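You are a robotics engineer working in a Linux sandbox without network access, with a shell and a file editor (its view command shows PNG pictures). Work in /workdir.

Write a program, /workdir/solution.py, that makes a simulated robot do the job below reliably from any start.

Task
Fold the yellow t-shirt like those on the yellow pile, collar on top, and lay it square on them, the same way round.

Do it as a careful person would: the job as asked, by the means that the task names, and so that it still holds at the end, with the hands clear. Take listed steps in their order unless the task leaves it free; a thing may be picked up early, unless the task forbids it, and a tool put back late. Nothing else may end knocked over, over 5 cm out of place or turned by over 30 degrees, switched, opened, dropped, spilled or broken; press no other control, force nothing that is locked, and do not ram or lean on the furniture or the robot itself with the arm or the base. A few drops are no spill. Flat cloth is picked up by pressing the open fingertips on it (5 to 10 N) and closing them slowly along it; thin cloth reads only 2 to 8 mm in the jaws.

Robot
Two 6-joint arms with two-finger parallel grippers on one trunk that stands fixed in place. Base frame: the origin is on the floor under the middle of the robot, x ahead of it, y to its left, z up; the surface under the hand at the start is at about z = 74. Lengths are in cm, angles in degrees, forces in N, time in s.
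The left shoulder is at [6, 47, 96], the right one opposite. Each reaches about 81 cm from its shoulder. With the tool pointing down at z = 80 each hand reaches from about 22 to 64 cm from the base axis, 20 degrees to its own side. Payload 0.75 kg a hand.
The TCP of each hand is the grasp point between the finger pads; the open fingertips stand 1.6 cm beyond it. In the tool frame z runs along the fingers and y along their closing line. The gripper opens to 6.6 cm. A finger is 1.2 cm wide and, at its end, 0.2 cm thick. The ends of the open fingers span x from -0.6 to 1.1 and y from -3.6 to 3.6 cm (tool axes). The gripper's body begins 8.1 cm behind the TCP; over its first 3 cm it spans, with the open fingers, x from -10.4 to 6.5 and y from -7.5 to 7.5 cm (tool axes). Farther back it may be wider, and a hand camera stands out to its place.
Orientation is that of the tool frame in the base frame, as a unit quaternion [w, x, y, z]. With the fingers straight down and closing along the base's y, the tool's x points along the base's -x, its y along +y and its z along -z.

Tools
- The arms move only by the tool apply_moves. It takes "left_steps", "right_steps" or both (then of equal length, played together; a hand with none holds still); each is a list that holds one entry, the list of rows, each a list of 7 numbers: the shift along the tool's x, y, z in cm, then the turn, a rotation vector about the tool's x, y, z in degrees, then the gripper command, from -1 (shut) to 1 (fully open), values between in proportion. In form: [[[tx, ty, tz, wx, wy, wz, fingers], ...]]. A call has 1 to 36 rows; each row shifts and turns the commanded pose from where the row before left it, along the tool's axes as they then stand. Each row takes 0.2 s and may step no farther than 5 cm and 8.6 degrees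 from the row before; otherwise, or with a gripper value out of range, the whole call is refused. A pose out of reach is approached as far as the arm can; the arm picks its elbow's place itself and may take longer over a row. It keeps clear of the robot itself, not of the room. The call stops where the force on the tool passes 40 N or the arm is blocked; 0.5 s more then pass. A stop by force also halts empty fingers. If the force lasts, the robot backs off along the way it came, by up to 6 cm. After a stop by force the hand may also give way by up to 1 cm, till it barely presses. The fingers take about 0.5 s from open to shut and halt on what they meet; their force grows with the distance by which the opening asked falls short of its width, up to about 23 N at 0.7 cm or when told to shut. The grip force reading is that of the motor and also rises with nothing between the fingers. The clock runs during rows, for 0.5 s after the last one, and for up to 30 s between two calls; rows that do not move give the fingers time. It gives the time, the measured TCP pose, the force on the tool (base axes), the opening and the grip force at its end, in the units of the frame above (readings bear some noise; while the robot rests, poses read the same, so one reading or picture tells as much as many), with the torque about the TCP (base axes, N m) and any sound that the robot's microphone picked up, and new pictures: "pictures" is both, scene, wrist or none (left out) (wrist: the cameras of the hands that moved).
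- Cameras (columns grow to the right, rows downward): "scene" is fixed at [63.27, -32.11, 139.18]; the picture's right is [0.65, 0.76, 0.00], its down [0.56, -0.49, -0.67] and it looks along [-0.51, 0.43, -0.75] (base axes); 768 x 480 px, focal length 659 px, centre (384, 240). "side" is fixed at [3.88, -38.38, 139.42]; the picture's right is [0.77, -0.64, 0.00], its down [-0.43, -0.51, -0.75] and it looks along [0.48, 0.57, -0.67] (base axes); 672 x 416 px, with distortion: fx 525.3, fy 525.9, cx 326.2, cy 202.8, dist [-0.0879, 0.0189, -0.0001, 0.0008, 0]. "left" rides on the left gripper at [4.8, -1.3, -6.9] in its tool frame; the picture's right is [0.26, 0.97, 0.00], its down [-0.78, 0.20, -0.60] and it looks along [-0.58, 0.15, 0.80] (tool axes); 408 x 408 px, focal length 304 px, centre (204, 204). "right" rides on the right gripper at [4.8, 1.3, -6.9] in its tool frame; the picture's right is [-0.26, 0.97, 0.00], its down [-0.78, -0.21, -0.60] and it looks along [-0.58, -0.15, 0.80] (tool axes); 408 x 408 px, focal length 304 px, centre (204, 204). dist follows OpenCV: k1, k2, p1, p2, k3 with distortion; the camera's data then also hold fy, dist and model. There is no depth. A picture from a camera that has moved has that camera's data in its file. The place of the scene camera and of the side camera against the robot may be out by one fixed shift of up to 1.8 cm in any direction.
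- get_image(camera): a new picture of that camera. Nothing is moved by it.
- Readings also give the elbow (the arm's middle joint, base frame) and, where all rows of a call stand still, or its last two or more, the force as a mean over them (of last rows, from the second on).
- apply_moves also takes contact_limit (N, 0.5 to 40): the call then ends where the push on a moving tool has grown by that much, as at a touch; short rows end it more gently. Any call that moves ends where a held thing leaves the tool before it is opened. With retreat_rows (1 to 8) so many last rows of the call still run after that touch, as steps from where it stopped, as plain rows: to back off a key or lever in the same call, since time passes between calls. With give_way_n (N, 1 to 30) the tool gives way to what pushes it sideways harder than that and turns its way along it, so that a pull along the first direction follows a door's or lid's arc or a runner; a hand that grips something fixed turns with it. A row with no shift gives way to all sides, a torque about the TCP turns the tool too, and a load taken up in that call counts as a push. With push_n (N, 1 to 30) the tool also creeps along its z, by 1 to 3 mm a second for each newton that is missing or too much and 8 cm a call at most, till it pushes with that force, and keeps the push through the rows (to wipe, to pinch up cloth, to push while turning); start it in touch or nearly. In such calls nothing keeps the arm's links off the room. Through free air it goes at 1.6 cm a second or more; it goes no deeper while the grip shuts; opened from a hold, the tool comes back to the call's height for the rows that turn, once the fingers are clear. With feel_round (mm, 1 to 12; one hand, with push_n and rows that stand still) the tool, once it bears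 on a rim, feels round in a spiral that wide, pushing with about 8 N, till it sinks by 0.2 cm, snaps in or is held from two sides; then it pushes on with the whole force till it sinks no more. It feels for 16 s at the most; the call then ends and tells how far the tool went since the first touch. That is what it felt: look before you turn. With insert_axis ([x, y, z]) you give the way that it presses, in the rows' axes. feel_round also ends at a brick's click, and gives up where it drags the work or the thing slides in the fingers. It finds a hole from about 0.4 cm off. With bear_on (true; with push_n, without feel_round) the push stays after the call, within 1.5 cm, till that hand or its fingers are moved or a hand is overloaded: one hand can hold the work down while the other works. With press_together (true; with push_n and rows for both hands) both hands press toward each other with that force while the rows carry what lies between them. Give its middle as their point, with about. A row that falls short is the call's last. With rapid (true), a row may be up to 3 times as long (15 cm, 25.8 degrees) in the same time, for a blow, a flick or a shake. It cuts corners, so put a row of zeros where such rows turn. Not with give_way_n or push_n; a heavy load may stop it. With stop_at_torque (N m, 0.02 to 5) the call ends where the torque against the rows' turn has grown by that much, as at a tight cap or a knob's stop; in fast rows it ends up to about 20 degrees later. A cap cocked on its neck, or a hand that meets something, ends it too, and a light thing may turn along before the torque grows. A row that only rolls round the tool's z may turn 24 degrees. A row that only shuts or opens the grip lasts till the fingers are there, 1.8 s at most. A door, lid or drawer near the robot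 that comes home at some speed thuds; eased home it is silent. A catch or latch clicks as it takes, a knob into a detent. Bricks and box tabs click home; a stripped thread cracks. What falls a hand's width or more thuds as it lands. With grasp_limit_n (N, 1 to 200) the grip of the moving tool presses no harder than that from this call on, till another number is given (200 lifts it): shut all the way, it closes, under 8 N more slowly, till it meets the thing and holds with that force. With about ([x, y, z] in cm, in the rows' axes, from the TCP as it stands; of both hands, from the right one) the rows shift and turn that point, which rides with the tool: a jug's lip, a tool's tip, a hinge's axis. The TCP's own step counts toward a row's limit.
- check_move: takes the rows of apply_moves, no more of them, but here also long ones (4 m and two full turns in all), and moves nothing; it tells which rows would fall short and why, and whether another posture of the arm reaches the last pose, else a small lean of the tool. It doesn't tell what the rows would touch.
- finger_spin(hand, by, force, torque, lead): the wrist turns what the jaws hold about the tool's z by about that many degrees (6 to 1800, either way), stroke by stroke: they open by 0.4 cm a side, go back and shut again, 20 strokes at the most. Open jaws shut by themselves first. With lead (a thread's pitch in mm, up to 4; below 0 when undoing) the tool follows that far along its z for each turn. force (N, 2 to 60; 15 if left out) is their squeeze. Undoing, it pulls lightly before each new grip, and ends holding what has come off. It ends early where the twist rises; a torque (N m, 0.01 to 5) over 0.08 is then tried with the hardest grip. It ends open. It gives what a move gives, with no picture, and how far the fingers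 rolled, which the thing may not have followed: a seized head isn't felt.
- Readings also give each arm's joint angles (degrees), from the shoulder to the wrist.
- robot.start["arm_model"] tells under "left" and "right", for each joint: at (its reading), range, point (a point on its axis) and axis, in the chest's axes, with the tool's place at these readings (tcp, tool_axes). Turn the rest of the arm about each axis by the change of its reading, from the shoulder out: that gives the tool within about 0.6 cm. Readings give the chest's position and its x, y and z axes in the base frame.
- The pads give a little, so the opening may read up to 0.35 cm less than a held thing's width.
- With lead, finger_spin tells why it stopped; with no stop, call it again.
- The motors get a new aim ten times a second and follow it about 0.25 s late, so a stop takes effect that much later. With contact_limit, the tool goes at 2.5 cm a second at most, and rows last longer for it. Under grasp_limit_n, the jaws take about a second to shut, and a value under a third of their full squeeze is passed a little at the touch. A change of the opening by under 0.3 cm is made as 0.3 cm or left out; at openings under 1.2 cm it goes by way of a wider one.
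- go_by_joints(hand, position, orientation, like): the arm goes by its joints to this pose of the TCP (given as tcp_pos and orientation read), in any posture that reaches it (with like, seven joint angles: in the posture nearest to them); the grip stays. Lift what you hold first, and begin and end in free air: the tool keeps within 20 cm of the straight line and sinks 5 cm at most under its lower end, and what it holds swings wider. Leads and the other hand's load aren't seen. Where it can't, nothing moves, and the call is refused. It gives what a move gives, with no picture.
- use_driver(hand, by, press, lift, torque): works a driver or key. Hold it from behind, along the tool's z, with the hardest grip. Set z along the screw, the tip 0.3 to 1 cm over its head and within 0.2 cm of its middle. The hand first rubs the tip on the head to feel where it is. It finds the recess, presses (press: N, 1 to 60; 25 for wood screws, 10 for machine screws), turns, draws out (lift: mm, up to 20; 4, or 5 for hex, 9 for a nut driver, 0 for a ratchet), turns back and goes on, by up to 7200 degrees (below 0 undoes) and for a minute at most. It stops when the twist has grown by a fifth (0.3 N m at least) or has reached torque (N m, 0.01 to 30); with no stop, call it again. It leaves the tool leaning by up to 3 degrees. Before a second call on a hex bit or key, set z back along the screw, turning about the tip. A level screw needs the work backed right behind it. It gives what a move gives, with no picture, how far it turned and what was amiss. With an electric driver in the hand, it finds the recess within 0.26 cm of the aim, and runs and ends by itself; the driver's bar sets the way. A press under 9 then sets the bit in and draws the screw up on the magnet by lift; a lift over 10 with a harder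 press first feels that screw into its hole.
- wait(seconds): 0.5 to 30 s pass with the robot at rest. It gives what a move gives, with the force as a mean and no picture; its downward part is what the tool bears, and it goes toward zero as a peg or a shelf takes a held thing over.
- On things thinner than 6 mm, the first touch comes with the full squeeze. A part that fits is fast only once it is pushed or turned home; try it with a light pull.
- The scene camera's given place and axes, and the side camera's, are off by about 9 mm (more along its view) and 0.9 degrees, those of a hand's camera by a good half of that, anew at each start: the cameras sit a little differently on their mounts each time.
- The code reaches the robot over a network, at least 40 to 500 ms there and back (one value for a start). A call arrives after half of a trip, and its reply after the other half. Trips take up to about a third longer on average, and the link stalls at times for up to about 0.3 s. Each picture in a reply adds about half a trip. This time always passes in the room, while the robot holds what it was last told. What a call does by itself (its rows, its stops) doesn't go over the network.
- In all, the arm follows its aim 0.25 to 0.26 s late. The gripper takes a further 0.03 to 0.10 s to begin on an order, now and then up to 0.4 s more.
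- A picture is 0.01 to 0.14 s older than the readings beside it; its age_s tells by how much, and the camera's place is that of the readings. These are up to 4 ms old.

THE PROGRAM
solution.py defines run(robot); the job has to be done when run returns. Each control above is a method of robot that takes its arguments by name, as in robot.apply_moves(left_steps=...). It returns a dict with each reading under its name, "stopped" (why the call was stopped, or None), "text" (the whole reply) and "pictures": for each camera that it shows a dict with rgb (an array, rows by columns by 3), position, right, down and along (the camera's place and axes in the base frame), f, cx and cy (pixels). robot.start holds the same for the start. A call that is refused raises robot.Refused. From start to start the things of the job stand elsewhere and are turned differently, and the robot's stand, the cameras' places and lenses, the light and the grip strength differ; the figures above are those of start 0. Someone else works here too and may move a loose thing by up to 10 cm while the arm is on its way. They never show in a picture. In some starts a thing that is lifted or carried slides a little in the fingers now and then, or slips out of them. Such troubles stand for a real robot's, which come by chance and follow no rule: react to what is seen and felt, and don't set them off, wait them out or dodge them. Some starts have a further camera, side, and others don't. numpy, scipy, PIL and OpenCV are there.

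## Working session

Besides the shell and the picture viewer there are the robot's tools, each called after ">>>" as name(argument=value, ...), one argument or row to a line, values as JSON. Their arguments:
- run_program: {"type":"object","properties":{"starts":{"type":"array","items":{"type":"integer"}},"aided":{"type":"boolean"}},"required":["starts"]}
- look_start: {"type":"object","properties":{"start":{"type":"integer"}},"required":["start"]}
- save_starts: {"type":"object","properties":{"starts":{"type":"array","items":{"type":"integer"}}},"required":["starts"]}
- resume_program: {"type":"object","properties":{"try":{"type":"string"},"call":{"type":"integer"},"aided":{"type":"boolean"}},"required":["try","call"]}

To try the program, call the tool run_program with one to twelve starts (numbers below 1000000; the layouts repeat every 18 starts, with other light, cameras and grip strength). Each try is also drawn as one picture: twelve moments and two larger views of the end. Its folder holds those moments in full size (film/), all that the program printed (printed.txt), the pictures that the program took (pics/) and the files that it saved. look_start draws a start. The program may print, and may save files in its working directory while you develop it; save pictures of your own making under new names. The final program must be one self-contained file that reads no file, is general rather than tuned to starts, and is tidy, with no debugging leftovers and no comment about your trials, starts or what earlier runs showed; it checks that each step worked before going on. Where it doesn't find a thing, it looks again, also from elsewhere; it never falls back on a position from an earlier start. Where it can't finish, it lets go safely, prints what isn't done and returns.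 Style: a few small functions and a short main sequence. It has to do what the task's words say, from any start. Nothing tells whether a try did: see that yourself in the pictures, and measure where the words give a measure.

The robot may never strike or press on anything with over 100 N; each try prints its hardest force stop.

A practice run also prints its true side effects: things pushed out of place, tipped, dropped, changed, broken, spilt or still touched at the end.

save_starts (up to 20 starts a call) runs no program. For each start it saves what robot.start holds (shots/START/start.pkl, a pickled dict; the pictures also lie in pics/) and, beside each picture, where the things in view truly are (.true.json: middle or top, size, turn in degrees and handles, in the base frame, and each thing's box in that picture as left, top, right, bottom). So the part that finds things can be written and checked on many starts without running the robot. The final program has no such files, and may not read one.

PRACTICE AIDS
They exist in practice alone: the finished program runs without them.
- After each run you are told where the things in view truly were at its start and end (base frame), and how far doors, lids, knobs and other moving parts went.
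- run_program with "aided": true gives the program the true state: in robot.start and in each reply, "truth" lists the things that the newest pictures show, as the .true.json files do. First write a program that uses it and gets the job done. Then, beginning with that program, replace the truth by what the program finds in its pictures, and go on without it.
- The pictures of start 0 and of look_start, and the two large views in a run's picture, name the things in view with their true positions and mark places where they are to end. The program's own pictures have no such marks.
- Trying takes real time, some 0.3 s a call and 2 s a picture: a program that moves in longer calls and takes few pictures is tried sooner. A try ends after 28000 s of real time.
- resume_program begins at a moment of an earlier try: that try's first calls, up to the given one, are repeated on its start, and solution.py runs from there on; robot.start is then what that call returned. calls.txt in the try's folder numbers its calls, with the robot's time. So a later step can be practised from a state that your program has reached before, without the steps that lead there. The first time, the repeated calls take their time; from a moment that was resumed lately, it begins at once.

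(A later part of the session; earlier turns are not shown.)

```bash
cd /workdir && diff solution.py dev/main.py && diff solution.py dev/main_040.py && echo same && wc solution.py && cat solution.py
```

```text
same
  999  6168 48931 solution.py
"""Fold the yellow t-shirt and lay it on the yellow pile.

Points and directions on the table are complex numbers, x + iy. A hand's pose is an array:
fingertip x, y, z, then yaw, tilt (along the closing line), lean (across it) and grip command.
"""
import re
from contextlib import contextmanager, suppress

import cv2
import numpy as np
from scipy.ndimage import map_coordinates
from scipy.optimize import least_squares
from scipy.spatial.transform import Rotation as Rot
from scipy.stats import theilslopes

HANDS = ("left", "right")
SIDE = {"left": 1, "right": -1}
SHOULDER = {"left": 6 + 47j, "right": 6 - 47j}
X, Y, Z, YAW, TILT, LEAN, GRIP = range(7)
DOWN = Rot.from_euler("y", 180, degrees=True)
TIP, CAMERA, WRIST = 1.6, 8.5, 21.6  # how far the TCP, the camera and the wrist lie behind the fingertip
SHOULDER_Z, LINK, REACH = 96, 30.3, 58.5  # the wrist keeps within REACH of the shoulder
TABLE = 74.0
PILE_TOP, PILE_LENGTH, PILE_WIDTH = 78.2, 22.9, 18.9
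LOOK = {"left": (28, 24, 115, -92, 11, -8, 1), "right": (28, -24, 115, 92, -11, -8, 1),
        "pile": (29, -44, 116, 92, -11, -14, 1)}
TWO_LAYERS, FOUR_LAYERS = 0.24, 0.34  # the least opening of jaws that hold so many layers
SPLAY = 20  # turns the hands' bodies toward the robot where they work far out
TUCK, MIDDLE = 8.8, 20.5  # the cross folds of the strip: from its hem, and from its neck
NECK_X, DOCK_X = 80.5, 31.8  # where the neck and the pile lie for the last fold
LAY_IN = 1.9  # how far inside the pile's end the fingertips put the last fold down
CELL = 0.25
GRID = np.arange(10, 92, CELL)[None, :] + 1j * np.arange(-78, 46, CELL)[:, None]


class Trouble(Exception):
    """A step did not work."""


def tries(failure, count=3):
    """A few goes at a step, which is to leave the loop once it has worked."""
    yield from range(count)
    raise Trouble(failure)


def unit(degrees):
    return np.exp(1j * np.radians(degrees))


def angle(direction):
    return np.angle(direction, deg=True)


# ---------------------------------------------------------------- moving

def pose(at, z, yaw, tilt=0, lean=0, grip=1):
    return np.array([at.real, at.imag, z, yaw, tilt, lean, grip], float)


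def change(p, by=0j, **values):
    q = p + [by.real, by.imag, 0, 0, 0, 0, 0]
    for name, value in values.items():
        q[("x", "y", "z", "yaw", "tilt", "lean", "grip").index(name)] = value
    return q


def rotation(p):
    return Rot.from_euler("ZXY", [p[YAW], p[TILT], -p[LEAN]], degrees=True) * DOWN


def posed(tip, turn, like):
    """The pose with this fingertip and rotation; its grip and its whole turns of yaw are those of another."""
    yaw, tilt, lean = (turn * DOWN.inv()).as_euler("ZXY", degrees=True)
    return np.array([*tip, like[YAW] + (yaw - like[YAW] + 180) % 360 - 180, tilt, -lean, like[GRIP]])


def behind(p, distance):
    return p[:3] - rotation(p).apply([0, 0, distance])


def wrist(hand, p):
    """The wrist's place, from the shoulder."""
    return behind(p, WRIST) - [SHOULDER[hand].real, SHOULDER[hand].imag, SHOULDER_Z]


def stretch(hand, p):
    """How far the arm has to reach for a pose; a low wrist, which strains the shoulder, counts as farther."""
    place = wrist(hand, p)
    return np.linalg.norm(place) + max(0, -place[Z] - 1) * 0.5


def wrist_axes(hand, p):
    """The axes of the arm's last three joints."""
    place, tool = wrist(hand, p), rotation(p).apply([0, 0, 1])
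    below = np.cross(place, np.cross(place, [0, 0, 1]))
    forearm = place / 2 + below / np.linalg.norm(below) * np.sqrt(max(0, LINK ** 2 - place @ place / 4))
    axes = np.array([forearm, np.cross(forearm, tool), tool])
    return axes / np.linalg.norm(axes, axis=1, keepdims=True)


def within_reach(hand, p, reach=REACH):
    """The pose, leaning by no more than the arm needs to get there."""
    for slant in (2, -2):
        while reach < stretch(hand, p) > stretch(hand, q := change(p, lean=np.clip(p[LEAN] + slant, -44, 44))):
            p = q
    return p


def eased(hand, p):
    """The pose, with the wrist drawn toward the shoulder if the arm is too short for it."""
    way = unit(angle(wrist(hand, p) @ [1, 1j, 0]) - p[YAW])
    slant = np.array([0, 0, 0, 0, way.imag, way.real, 0])
    while REACH + 0.8 < stretch(hand, p) > stretch(hand, p + slant):
        p = p + slant
    return p


def in_rows(starts, ways, step, grip_step):
    """The hands' ways in equally many rows, none of them too long."""
    path = {hand: [starts[hand]] for hand in ways}
    for goals in zip(*ways.values()):
        gaps = [goal - path[hand][-1] for hand, goal in zip(ways, goals)]
        count = max(max(np.linalg.norm(g[:3]) / step, np.linalg.norm(g[3:6]) / 6.5, abs(g[GRIP]) / grip_step, 1)
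                    for g in gaps)
        for hand, goal in zip(ways, goals):
            path[hand] += list(np.linspace(path[hand][-1], goal, int(np.ceil(count - 1e-6)) + 1)[1:])
    return {hand: poses[1:] for hand, poses in path.items()}


def row(p, q):
    """The robot's row from one pose to the next."""
    back = rotation(p).inv()
    return [*back.apply(behind(q, TIP) - behind(p, TIP)).tolist(),
            *(back * rotation(q)).as_rotvec(degrees=True).tolist(), float(np.clip(q[GRIP], -1, 1))]


def easy_yaw(hand, yaw):
    """Of the two yaws with this closing line, the one that is easier on the wrist."""
    easy = -55 * SIDE[hand]
    return easy + (yaw - easy + 90) % 180 - 90


class Arms:
    """Moves the hands through poses and keeps track of where they are commanded to be."""

    def __init__(self, robot):
        self.robot, self.reply = robot, robot.start
        self.aim = {hand: self.reading(hand, pose(0j, 0, 0)) for hand in HANDS}
        self.wrist_offsets = {hand: np.zeros(3) for hand in HANDS}
        self.holding = {}

    def reading(self, hand, like):
        turn = Rot.from_quat(np.roll(self.reply[hand + "_orientation"], -1))
        return posed(self.reply[hand + "_tcp_pos"] + turn.apply([0, 0, TIP]), turn, like)

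    def width(self, hand):
        return self.reply[hand + "_grip_width"]

    def misreading(self, hand, p):
        """How the hand is truly turned against its reading, since its wrist joints read wrong."""
        return self.wrist_offsets[hand] @ wrist_axes(hand, p)

    def trued(self, hand, p):
        """The pose to ask for so that the hand truly stands as wanted."""
        turn = Rot.from_rotvec(-self.misreading(hand, p), degrees=True) * rotation(p)
        return posed(behind(p, CAMERA) + turn.apply([0, 0, CAMERA]), turn, p)

    def go(self, ways, step=4.0, grip_step=0.7, hold=0, **options):
        """Take each hand through its list of poses, all in step, and hold for some rows."""
        path = in_rows(self.aim, ways, step, grip_step)
        if "push_n" in options:  # press straight down, however the hands lean
            down = sum(rotation(p).inv().apply([0, 0, -1]) for poses in path.values() for p in poses)
            options["insert_axis"] = (down / np.linalg.norm(down)).tolist()
        else:
            path = {hand: [eased(hand, p) for p in poses] for hand, poses in path.items()}
        path = {hand: poses + poses[-1:] * hold for hand, poses in path.items()}
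        for _ in tries("an arm cannot follow its way", 8):
            path = in_rows(self.aim, path, step, grip_step)
            done = self.send({hand: poses[:36] for hand, poses in path.items()}, options)
            path = {hand: poses[done:] for hand, poses in path.items()}
            if not any(path.values()):
                return

    def send(self, path, options):
        """One call of the robot. Gives the number of rows that are done with."""
        steps = {hand + "_steps": [[row(p, q) for p, q in zip([self.aim[hand]] + poses, poses)]]
                 for hand, poses in path.items()}
        try:
            self.reply = self.robot.apply_moves(**steps, **options)
        except self.robot.Refused as refusal:
            raise Trouble(refusal) from None
        short = re.search(r"hand out of reach.*?row (\d+).*?short by ([\d.]+) cm", self.reply["text"])
        for hand, poses in path.items():
            astray = self.reply["stopped"] or short or "push_n" in options
            last = poses[min(int(short[1]), len(poses)) - 1] if short else poses[-1]
            self.aim[hand] = self.reading(hand, last) if astray else last
        if self.reply["stopped"] or short and float(short[2]) > 2:
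            raise Trouble(self.reply["stopped"] or "a pose is out of reach")
        return int(short[1]) if short else 36

    def follow(self, ways, **options):
        self.go({hand: [self.trued(hand, p) for p in way] for hand, way in ways.items()}, **options)

    def rise(self, hands=HANDS, z=88):
        self.go({hand: [change(self.aim[hand], z=max(z, self.aim[hand][Z]))] for hand in hands})

    def hover(self, spots):
        """Come down from above to just over the spots."""
        self.follow({hand: [change(p, z=p[Z] + 12), change(p, z=p[Z] + 4)] for hand, p in spots.items()})
        for hand, p in spots.items():  # the next rows make up for what the hand trails its command
            self.aim[hand] = np.r_[self.reading(hand, p)[:Z], self.aim[hand][Z:]]
        self.follow({hand: [change(p, z=p[Z] + 0.6)] for hand, p in spots.items()}, step=1.2, hold=1)

    def shut_on(self, hands, press):
        """Press down and shut the fingers. Cloth that shifts between them ends a call early."""
        self.go({hand: [self.aim[hand]] for hand in hands}, hold=5, push_n=press)
        for _ in range(4):
            with suppress(Trouble):
                return self.go({hand: [self.aim[hand]] * 2 + [change(self.aim[hand], grip=-1)] for hand in hands},
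                               grip_step=0.2, hold=1, push_n=press)
            for hand in hands:
                self.aim[hand][GRIP] = self.width(hand) / 3.3 - 1.1 if self.width(hand) > 2 else -1

    def pinch(self, spots, press, layers):
        """Press the open fingertips on the cloth and close them along it, till each hand holds all its layers.

        A hand that gets too little tries again, farther in from the edge. Gives the spots that are held.
        """
        spots = {hand: within_reach(hand, p, REACH - 2 + stretch(hand, p) - stretch(hand, self.trued(hand, p)))
                 for hand, p in spots.items()}
        inward = unit(angle((spots["right"] - spots["left"])[:2] @ [1, 1j]))
        self.hover(spots)
        self.holding = spots
        self.shut_on(spots, press)
        for tilt in (0, 2.5, -2.5):
            if not (weak := [hand for hand in HANDS if not layers <= self.width(hand) < 1.5]):
                break
            for hand in weak:
                by = 1.1 if self.width(hand) < 0.1 else 0.5
                spots[hand] = change(spots[hand], by * SIDE[hand] * inward, lean=spots[hand][LEAN] + 3.3 * by)
            self.go({hand: [change(self.aim[hand], z=self.aim[hand][Z] + z, grip=grip) for z, grip in ((1.3, -1), (2.6, -0.2))]
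                     for hand in weak})
            self.hover({hand: change(spots[hand], tilt=spots[hand][TILT] + tilt, grip=spots[hand][GRIP] + 0.3)
                        for hand in weak})
            self.shut_on(weak, press + 2)
        if min(map(self.width, HANDS)) < 0.1:
            raise Trouble("a hand gets no hold of the cloth")
        return spots

    def release(self, ways):
        self.follow(ways, step=2.5)
        self.holding = {}

    def let_go(self):
        """Put down what the hands hold where they took it up, and take them clear."""
        with suppress(Trouble):
            if self.holding:
                self.follow({hand: [change(p, z=p[Z] + 1.5, grip=-1)] for hand, p in self.holding.items()}, step=2)
        self.holding = {}
        with suppress(Trouble):
            self.go({hand: [change(self.aim[hand], grip=max(0, self.aim[hand][GRIP]))] for hand in HANDS})
        with suppress(Trouble):
            self.rise()

    @contextmanager
    def guard(self):
        """If a move goes wrong, let go, so that the step can look at what came of it."""
        try:
            yield
        except Trouble as trouble:
            print("A move was cut short:", trouble)
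            self.let_go()


# ---------------------------------------------------------------- seeing

def grow(mask, cells):
    return cv2.dilate(mask.astype(np.uint8), cv2.getStructuringElement(cv2.MORPH_ELLIPSE, (2 * cells + 1,) * 2)) > 0


def sample(image, at):
    return map_coordinates(image, [at.imag, at.real], float, order=1, mode="nearest")


def distance_field(mask):
    """Distance to the mask's edge in cells, below zero inside."""
    inside = mask.astype(np.uint8)
    field = cv2.distanceTransform(1 - inside, cv2.DIST_L2, 5) - cv2.distanceTransform(inside, cv2.DIST_L2, 5)
    return cv2.GaussianBlur(field - 0.5 * np.sign(field), (0, 0), 1)


def on_grid(image, at):
    return sample(image, (at - GRID[0, 0]) / CELL)


def contours(mask, least):
    found = cv2.findContours(mask.astype(np.uint8), cv2.RETR_EXTERNAL, cv2.CHAIN_APPROX_NONE)[0]
    return [c for c in found if cv2.contourArea(c) > least]


def filled(shape, outlines):
    return cv2.drawContours(np.zeros(shape, np.uint8), outlines, -1, 1, -1) > 0


class View:
    """One picture of a hand's camera: where it shows yellow cloth, and where the fingers hide the table."""

    def __init__(self, picture, error):
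        self.picture, self.error = picture, error
        self.centre = picture["cx"] + 1j * picture["cy"] - (0.5 + 0.5j)
        self.rgb = cv2.GaussianBlur(picture["rgb"].astype(np.float32), (0, 0), 0.8)
        r, g, b = self.rgb.transpose(2, 0, 1)
        tone = (np.minimum(r, g) - b) / (np.minimum(r, g) + 6) * (g > 0.55 * r) * (g < 1.15 * r)
        level, light = (np.median(a[tone > 0.5]) if (tone > 0.5).any() else 1 for a in (tone, r))
        light = max(light, 0.8 * np.percentile(r, 85))
        self.hue = g / (r + 6)
        yellow = (tone > 0.6 * level) & (r > 0.2 * light)
        dark = (self.rgb.max(2) < 0.42 * light) & ~yellow
        labels = cv2.connectedComponents(cv2.morphologyEx(dark.astype(np.uint8), cv2.MORPH_OPEN, np.ones((5, 5))))[1]
        self.hidden = grow(np.isin(labels, np.r_[labels[:, 0], labels[:, -1], labels[-1]]) & (labels > 0), 4)
        self.hidden |= np.pad(np.zeros(np.subtract(r.shape, 6), bool), 3, constant_values=True)
        self.blobs = contours(~grow(~grow(yellow, 2), 2), 500)
        self.yellow = filled(r.shape, self.blobs)

    def camera(self):
        axes = [self.picture[name] for name in ("right", "down", "along")]
        return self.picture["position"] + self.error[:3], Rot.from_rotvec(self.error[3:], degrees=True).apply(axes)

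    def pixel(self, at, z):
        place, axes = self.camera()
        q = (np.stack([at.real, at.imag, np.full(at.shape, z)], -1) - place) @ axes.T
        return self.centre + self.picture["f"] * (q[..., 0] + 1j * q[..., 1]) / np.maximum(q[..., 2], 1)

    def point(self, pixel, z):
< truncated lines 338-704 >
...the strip near its hem till the hem hangs free, and lay it down with the hem beneath."""
    line, crest = strip.across(strip.length - TUCK), Crest(arms, max(5.9, strip.width / 2 - 2.2))
    crest.take(line)
    crest.follow(line, TABLE, [(1, 4, -10), (11.3, 14.8, -32)], step=2, hold=1)
    crest.follow(line, TABLE, [(9, 9.5, -32), (4.5, 5.7, -25), (1, 3.2, -15), (-0.5, 1.8, -5)], step=2, hold=1)
    crest.release(line, TABLE, -0.5, 1.8, -5, -0.7)


def sight_end(crest, aim, pile):
    """Bring the hands over the pile's near end. Gives where they see it, and how askew."""
    arms, ends = crest.arms, []
    crest.follow(aim, PILE_TOP, [(crest.clear(aim, -8), 3, 12)], step=1.4, hold=1, pictures="wrist")
    for hand in HANDS:
        view = View(arms.reply["pictures"][hand], np.r_[0, 0, 0, arms.misreading(hand, arms.aim[hand])])
        local = np.arange(-9.5, -15.5, -0.1)[:, None] + 1j * SIDE[hand] * np.arange(0.5, 6.6, 0.5)
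        pixel = view.pixel(pile.world(local), PILE_TOP - 0.7)
        votes = (sample(view.hidden, pixel) == 0) * (sample(view.yellow, pixel) - 0.3)
        ends.append(local[votes.sum(1).cumsum().argmax(), 0].real)
    return np.mean(ends), np.clip((ends[0] - ends[1]) / 2, -0.6, 1)


def drag_onto(arms, strip, way, pile):
    """Take the strip by its middle, roll that over the tucked end and draw it across the pile, collar trailing.

    The hands square themselves to the pile's end first, and look for it again before they put the fold down,
    since the drag may shift the top shirt. They aim a little to the left, as the shirt creeps when the pile is pushed.
    """
    line, crest = strip.across(MIDDLE), Crest(arms, max(5.6, strip.width / 2 - 2.4), SPLAY)
    aim = Frame(pile.world(0.65j), pile.direction * unit(-1))
    crest.follow(aim, PILE_TOP, [(-5, 12, 12)])
    _, skew = sight_end(crest, aim, pile)
    crest.follow(aim, PILE_TOP, [(-5, 12, 12)])
    crest.take(line)
    crest.follow(line, TABLE, [(way * (unit(a).real - 1), 1.5 + way * unit(a).imag, -15) for a in (12, 35, 60)], step=1.6)
    crest.skew = skew
    arms.holding = crest.poses(aim, -8, PILE_TOP + 0.9, 14)
    crest.follow(aim, PILE_TOP, [(12, 12.5, -15), (4, 12, -10), (-3, 7, 0)], step=1.6)
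    end, crest.skew = sight_end(crest, aim, pile)
    end = crest.clear(aim, end + LAY_IN)
    crest.follow(aim, PILE_TOP, [(end, 2.4, 14)], step=0.8, hold=1)
    crest.release(aim, PILE_TOP, end, 2.4, 14, 0)


# ---------------------------------------------------------------- sliding the pile

class Push:
    """A push of the pile by one of its sides, along the arc from one frame to another. The frames may be arrays."""

    def __init__(self, start, end):
        self.start, self.end = start, end
        self.turn = angle(end.direction / start.direction)
        chord = (end.origin - start.origin) / start.direction / unit(self.turn / 2) + 1e-6
        self.side = unit(90 * np.round(angle(chord) / 90))
        self.chord = chord / self.side
        self.depth = np.where(abs(self.side.imag) > 0.5, PILE_WIDTH, PILE_LENGTH) / 2
        self.room = (PILE_WIDTH + PILE_LENGTH) / 2 - self.depth - 5.5
        self.offset = -(self.depth * self.chord.imag + 120 * np.radians(self.turn)) / np.maximum(self.chord.real, 4)

    def at(self, t):
        """The pile's frame, the fingertips' place and their heading after a share of the push."""
        arc = self.chord * t * np.sinc(self.turn * t / 360) / np.sinc(self.turn / 360) * unit(self.turn * t / 2)
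        pile = Frame(self.start.world(arc * self.side), self.start.direction * unit(self.turn * t))
        tips = pile.world(self.side * (1j * np.clip(self.offset, -self.room, self.room) - self.depth))
        return pile, tips, pile.direction * self.side

    def strain(self, hand, margin=0):
        """How far the push takes a hand too near the robot or too far from its shoulder."""
        strain = 0
        for t in (0, 0.5, 1):
            _, tips, heading = self.at(t)
            outward = tips - 2.5 * heading * (t == 0) - SHOULDER[hand]
            radial = (outward / heading).real / abs(outward)
            faults = (4 * (20.2 + margin + 2.5 * heading.real - outward.real), (abs(outward) + margin - 57 - 3 * radial) / 2,
                      radial * (radial > 0) * (33 - abs(outward)) / 4, outward.imag * SIDE[hand] - 18)
            strain = strain + sum(np.maximum(0, fault) ** 2 for fault in faults)
        return strain

    def cost(self, intrusion, margin=0):
        """How awkward and how unsure the push is. The collar end is soft, and best not pushed on."""
        cost = (6 + (self.chord.real / 27) ** 4 + (self.chord.imag / 1.2) ** 2 + (self.offset / self.room) ** 4
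                + (self.turn / 40) ** 4 + 10 * (self.side.real < -0.5) + np.maximum(0, 3 - self.chord.real) ** 2
                + np.minimum(*(self.strain(hand, margin) for hand in HANDS)))
        for pile in (self.at(0.4)[0], self.at(0.7)[0], self.end):
            cost = cost + np.maximum(0, 30.5 - pile.origin.real) ** 2 + np.maximum(0, intrusion(pile)) ** 2
        return cost

    def way(self, hand, lean, gap):
        """The hand's poses, from a gap before the pile. It leans back as far as the robot and the wall leave room."""
        t = np.r_[0, np.linspace(0, 1, int(abs(self.chord) / 3.2) + 2)]
        _, tips, heading = self.at(t)
        room = min((tips[0].real - 25) / max(heading[0].real, 0.1), (tips[0].imag + 51) / max(heading[0].imag, 0.1)) - 0.5
        tips[0] -= (gap - 0.8 * (room < 0)) * heading[0]
        outward = tips - SHOULDER[hand]
        yaw, lean = angle(heading[0]) + self.turn * t, min(lean, max(4, 2.7 * room))
        yaw -= 360 * np.round((yaw - angle(outward)).mean() / 360)
        if abs(yaw - angle(outward)).max() > 160:
            yaw, lean = yaw - 180 * np.sign((yaw - angle(outward)).mean()), -lean
        return [within_reach(hand, pose(at, TABLE + 0.6, a, lean=lean)) for at, a in zip(tips, yaw)]


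def plan_push(pile, goal, slack, intrusion):
    """The first of up to four pushes that bring the pile most surely to the goal, give or take a slight turn."""
    sides, lengths, bends = (a.ravel() for a in np.meshgrid(unit(90 * np.arange(4)), np.arange(3, 32, 2.5),
                                                            np.linspace(-2.4, 2.4, 9)))
    turns = np.clip(lengths * bends, -45, 45)
    arcs = sides * lengths * unit(turns / 2)
    misses = np.linspace(-slack, slack, 5)
    via, to_go = Frame(np.full(5, goal.origin), goal.direction * unit(misses)), (misses / 8) ** 2
    x, y, azimuth = (a.ravel() for a in np.meshgrid(np.arange(32, 60, 4.5), np.arange(-55, -9, 4.5), np.arange(-40, 41, 10)))
    stages = (Frame(via[:, None].world(arcs).ravel(), (via.direction[:, None] * unit(turns)).ravel()),
              Frame(x + 1j * y, unit(azimuth)), Frame(pile.world(arcs), pile.direction * unit(turns)))

    def totals(start, margin=0):
        push = Push(start, via)
        unsure = ((push.chord.real / 18) ** 2 + (push.turn / (12 + slack)) ** 2) * (via.origin == goal.origin)
        return push.cost(intrusion, margin) + unsure + to_go

    for stage in stages:
        least = totals(stage[:, None], margin=1).min(1)
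        best = least.argsort()[:400]
        via = Frame(np.r_[via.origin, stage.origin[best]], np.r_[via.direction, stage.direction[best]])
        to_go = np.r_[to_go, least[best]]
    return Push(pile, via[totals(pile).argmin()])


def push_pile(arms, push, lean):
    """Feel for the table beside the pile, and push the pile with the fingertips held just clear of the table."""
    hand = min(reversed(HANDS), key=push.strain)
    for gap in tries("the fingers find no room beside the pile", 2):
        way = push.way(hand, lean, 3.3 + 2 * gap)
        arms.hover({hand: way[0]})
        arms.go({hand: [arms.aim[hand]]}, hold=7, push_n=5)
        if arms.aim[hand][Z] < TABLE + 1.5:
            break
        arms.rise([hand])
    table, lift, heading = arms.aim[hand][Z], 1.05, push.at(0.5)[2]
    for p in way:  # fingertips that go away from the shoulder would lock on the table; the others may brush it
        arms.follow({hand: [change(p, z=table + lift)]}, contact_limit=25)
        level = table + np.clip(0.5 + unit(angle((p[X] + 1j * p[Y] - SHOULDER[hand]) / heading)).real, 0.15, 0.85)
        lift = max(0.8, lift + 0.7 * (level - arms.reading(hand, p)[Z]))
    arms.go({hand: [change(arms.aim[hand], -2 * push.at(1)[2], z=table + lift + 1)]})


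class Pile:
    """The pile of folded shirts: where it stood, and where it was seen last."""

    def __init__(self, arms, eyes):
        self.arms, self.eyes, self.top = arms, eyes, PILE_TOP
        self.home = self.frame = eyes.first_pile()

    def look(self, guess=None, grips=(1,)):
        self.frame, self.views = self.eyes.pile(guess or self.frame, self.top, grips)

    def slide(self, goal, slack, arrived, intrusion=lambda pile: -1):
        """Push the pile and look at it, till it has arrived. It is kept from the wall and from overshooting."""
        right = min(self.home.origin.imag - 2.5, SHOULDER["right"].imag + 3)
        left = max(self.frame.origin.imag, goal.origin.imag) + 1
        blocked = False
        for count in tries("the pile does not get to its place", 10):
            if arrived(self.frame, count):
                return
            push = plan_push(self.frame, goal, slack,
                             lambda pile: np.maximum(intrusion(pile), np.maximum(right - pile.origin.imag, pile.origin.imag - left)))
            lean, blocked = 0 if blocked else 13, True
            with self.arms.guard():
                push_pile(self.arms, push, lean)
                blocked = False
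            self.look(push.at(0.5 if blocked else 1)[0])

    def cloth(self, z):
        """The yellow cells at a height on and beside the pile, in its frame."""
        cells = [s.cells for s in shapes(self.views, [z]) if abs(s.middle - self.frame.origin) < 45]
        if not cells:
            raise Trouble("the pile is not to be seen")
        return self.frame.local(np.concatenate(cells))


# ---------------------------------------------------------------- the steps

def turn_crosswise(arms, eyes, pattern):
    """Turn the shirt's collar to the left, so that each hand reaches one end of the side folds."""
    shirt = pattern.frame
    y = shirt.world(pattern.length / 2).imag
    goal = Frame(45.3 + 1j * (y + np.clip(1 - y, -4.5, 4.5) + pattern.length / 2), -1j)
    for _ in tries("the shirt does not turn crosswise"):
        with arms.guard():
            turn_cloth(arms, shirt, goal, (5.5 + 8j, 37 - 8.5j), TABLE - 0.3, 1.5)
        shirt = pattern.locate(eyes.cloth())
        if shirt.near(goal, 5, 10):
            return shirt


def fold_sides(arms, eyes, pattern, shirt):
    """Fold the near side under, then the far one."""
    for count in tries("the near side does not fold under"):
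        with arms.guard():
            fold_side(arms, pattern, shirt, -1)
        shape = eyes.cloth()
        shirt = pattern.locate_by_half(shape, shirt)
        if shape.breadth(shirt.direction) < pattern.half_span + 7.8 + 2 * count:
            break
    for _ in tries("the far side does not fold under"):
        with arms.guard():
            fold_side(arms, pattern, shirt, 1)
        shape = eyes.cloth()
        if shape.breadth(shirt.direction) < PILE_WIDTH + 4.5:
            return Strip(shape.cells, shirt.direction)
        shirt = pattern.locate_by_half(shape, shirt)


def turn_collar_away(arms, eyes, strip):
    goal = Frame(69 + 0j, unit(177))
    for _ in tries("the folded shirt does not turn"):
        with arms.guard():
            turn_cloth(arms, strip.frame, goal, (10 + 0.5j, 36 - 1j), TABLE - 0.05, 0.6)
        strip = Strip(eyes.cloth((-1, 1)).cells, -1 - 1j)
        if strip.frame.near(goal, 7, 15):
            return strip


def make_room(arms, eyes, strip):
    for _ in tries("the folded shirt does not slide out"):
        with arms.guard():
            shove(arms, strip)
        strip = Strip(eyes.cloth((-1, 1)).cells, part=(15, 42))
        if strip.frame.origin.real > NECK_X - 3.5:
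            return strip


def tuck_hem(arms, eyes, pattern, strip):
    for _ in tries("the hem does not tuck under"):
        with arms.guard():
            tuck(arms, strip)
        strip = Strip(eyes.cloth((-1, 1)).cells, part=(4, 26))
        if strip.length < pattern.length - 0.7 * TUCK:
            return strip


def fetch_pile(pile, strip):
    """Slide the pile in between the robot and the shirt."""
    dock = Frame(DOCK_X + 1j * strip.frame.world(strip.length + 10).imag, (-strip.frame.direction) ** 0.5)

    def intrusion(frame):
        edge = [frame.local(strip.frame.world(strip.length - u + 0.5j * v * strip.width))
                for u, v in ((0, -1), (0, 0), (0, 1), (7, 1), (14, 1), (21, 1))]
        overlaps = [np.minimum(PILE_LENGTH / 2 + 2.5 - abs(p.real), PILE_WIDTH / 2 + 5 - abs(p.imag)) for p in edge]
        return np.max(overlaps, 0)

    def arrived(frame, count):
        miss = dock.local(frame.origin)
        return frame.near(dock, 4 + 0.2 * count, 12 + count) and miss.imag > -2 and miss.real > -1.5 - 0.1 * count

    pile.slide(dock, 4, arrived, intrusion)


def lay_on_pile(arms, pile, way):
    """Make the last fold by drawing the strip onto the pile."""
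    for _ in tries("the shirt does not get onto the pile"):
        pile.look(grips=(-1, 1))
        cells = pile.cloth(TABLE + 0.6)
        cells = cells[cells.real > PILE_LENGTH / 2 + 3.5]
        if len(cells) == 0 or cells.real.max() < PILE_LENGTH / 2 + MIDDLE + 3:
            raise Trouble("the shirt lies only partly on the pile")
        with arms.guard():
            drag_onto(arms, Strip(pile.frame.world(cells), part=(4, 26)), way, pile.frame)
        pile.top = PILE_TOP + 1
        pile.look()
        cells = pile.cloth(PILE_TOP - 1)
        if np.percentile(np.maximum(abs(cells.real) - PILE_LENGTH / 2, abs(cells.imag) - PILE_WIDTH / 2), 99.5) < 3:
            return


def put_pile_back(pile):
    def arrived(frame, count):
        distance, turn = abs(frame.origin - pile.home.origin), angle(frame.direction / pile.home.direction)
        return np.hypot(distance, 0.2 * turn) < 2.5 + 0.12 * count

    pile.slide(pile.home, 10, arrived)


def run(robot):
    arms = Arms(robot)
    eyes = Eyes(arms)
    try:
        pattern = eyes.first_look()
        shirt = turn_crosswise(arms, eyes, pattern)
        strip = fold_sides(arms, eyes, pattern, shirt)
        strip = turn_collar_away(arms, eyes, strip)
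        strip = make_room(arms, eyes, strip)
        strip = tuck_hem(arms, eyes, pattern, strip)
        pile = Pile(arms, eyes)
        try:
            fetch_pile(pile, strip)
            lay_on_pile(arms, pile, strip.length - MIDDLE)
        finally:
            put_pile_back(pile)
    except (Trouble, ValueError, IndexError) as trouble:  # the latter two from cloth of a shape that fits no model
        arms.let_go()
        print("Not done:", trouble)
```

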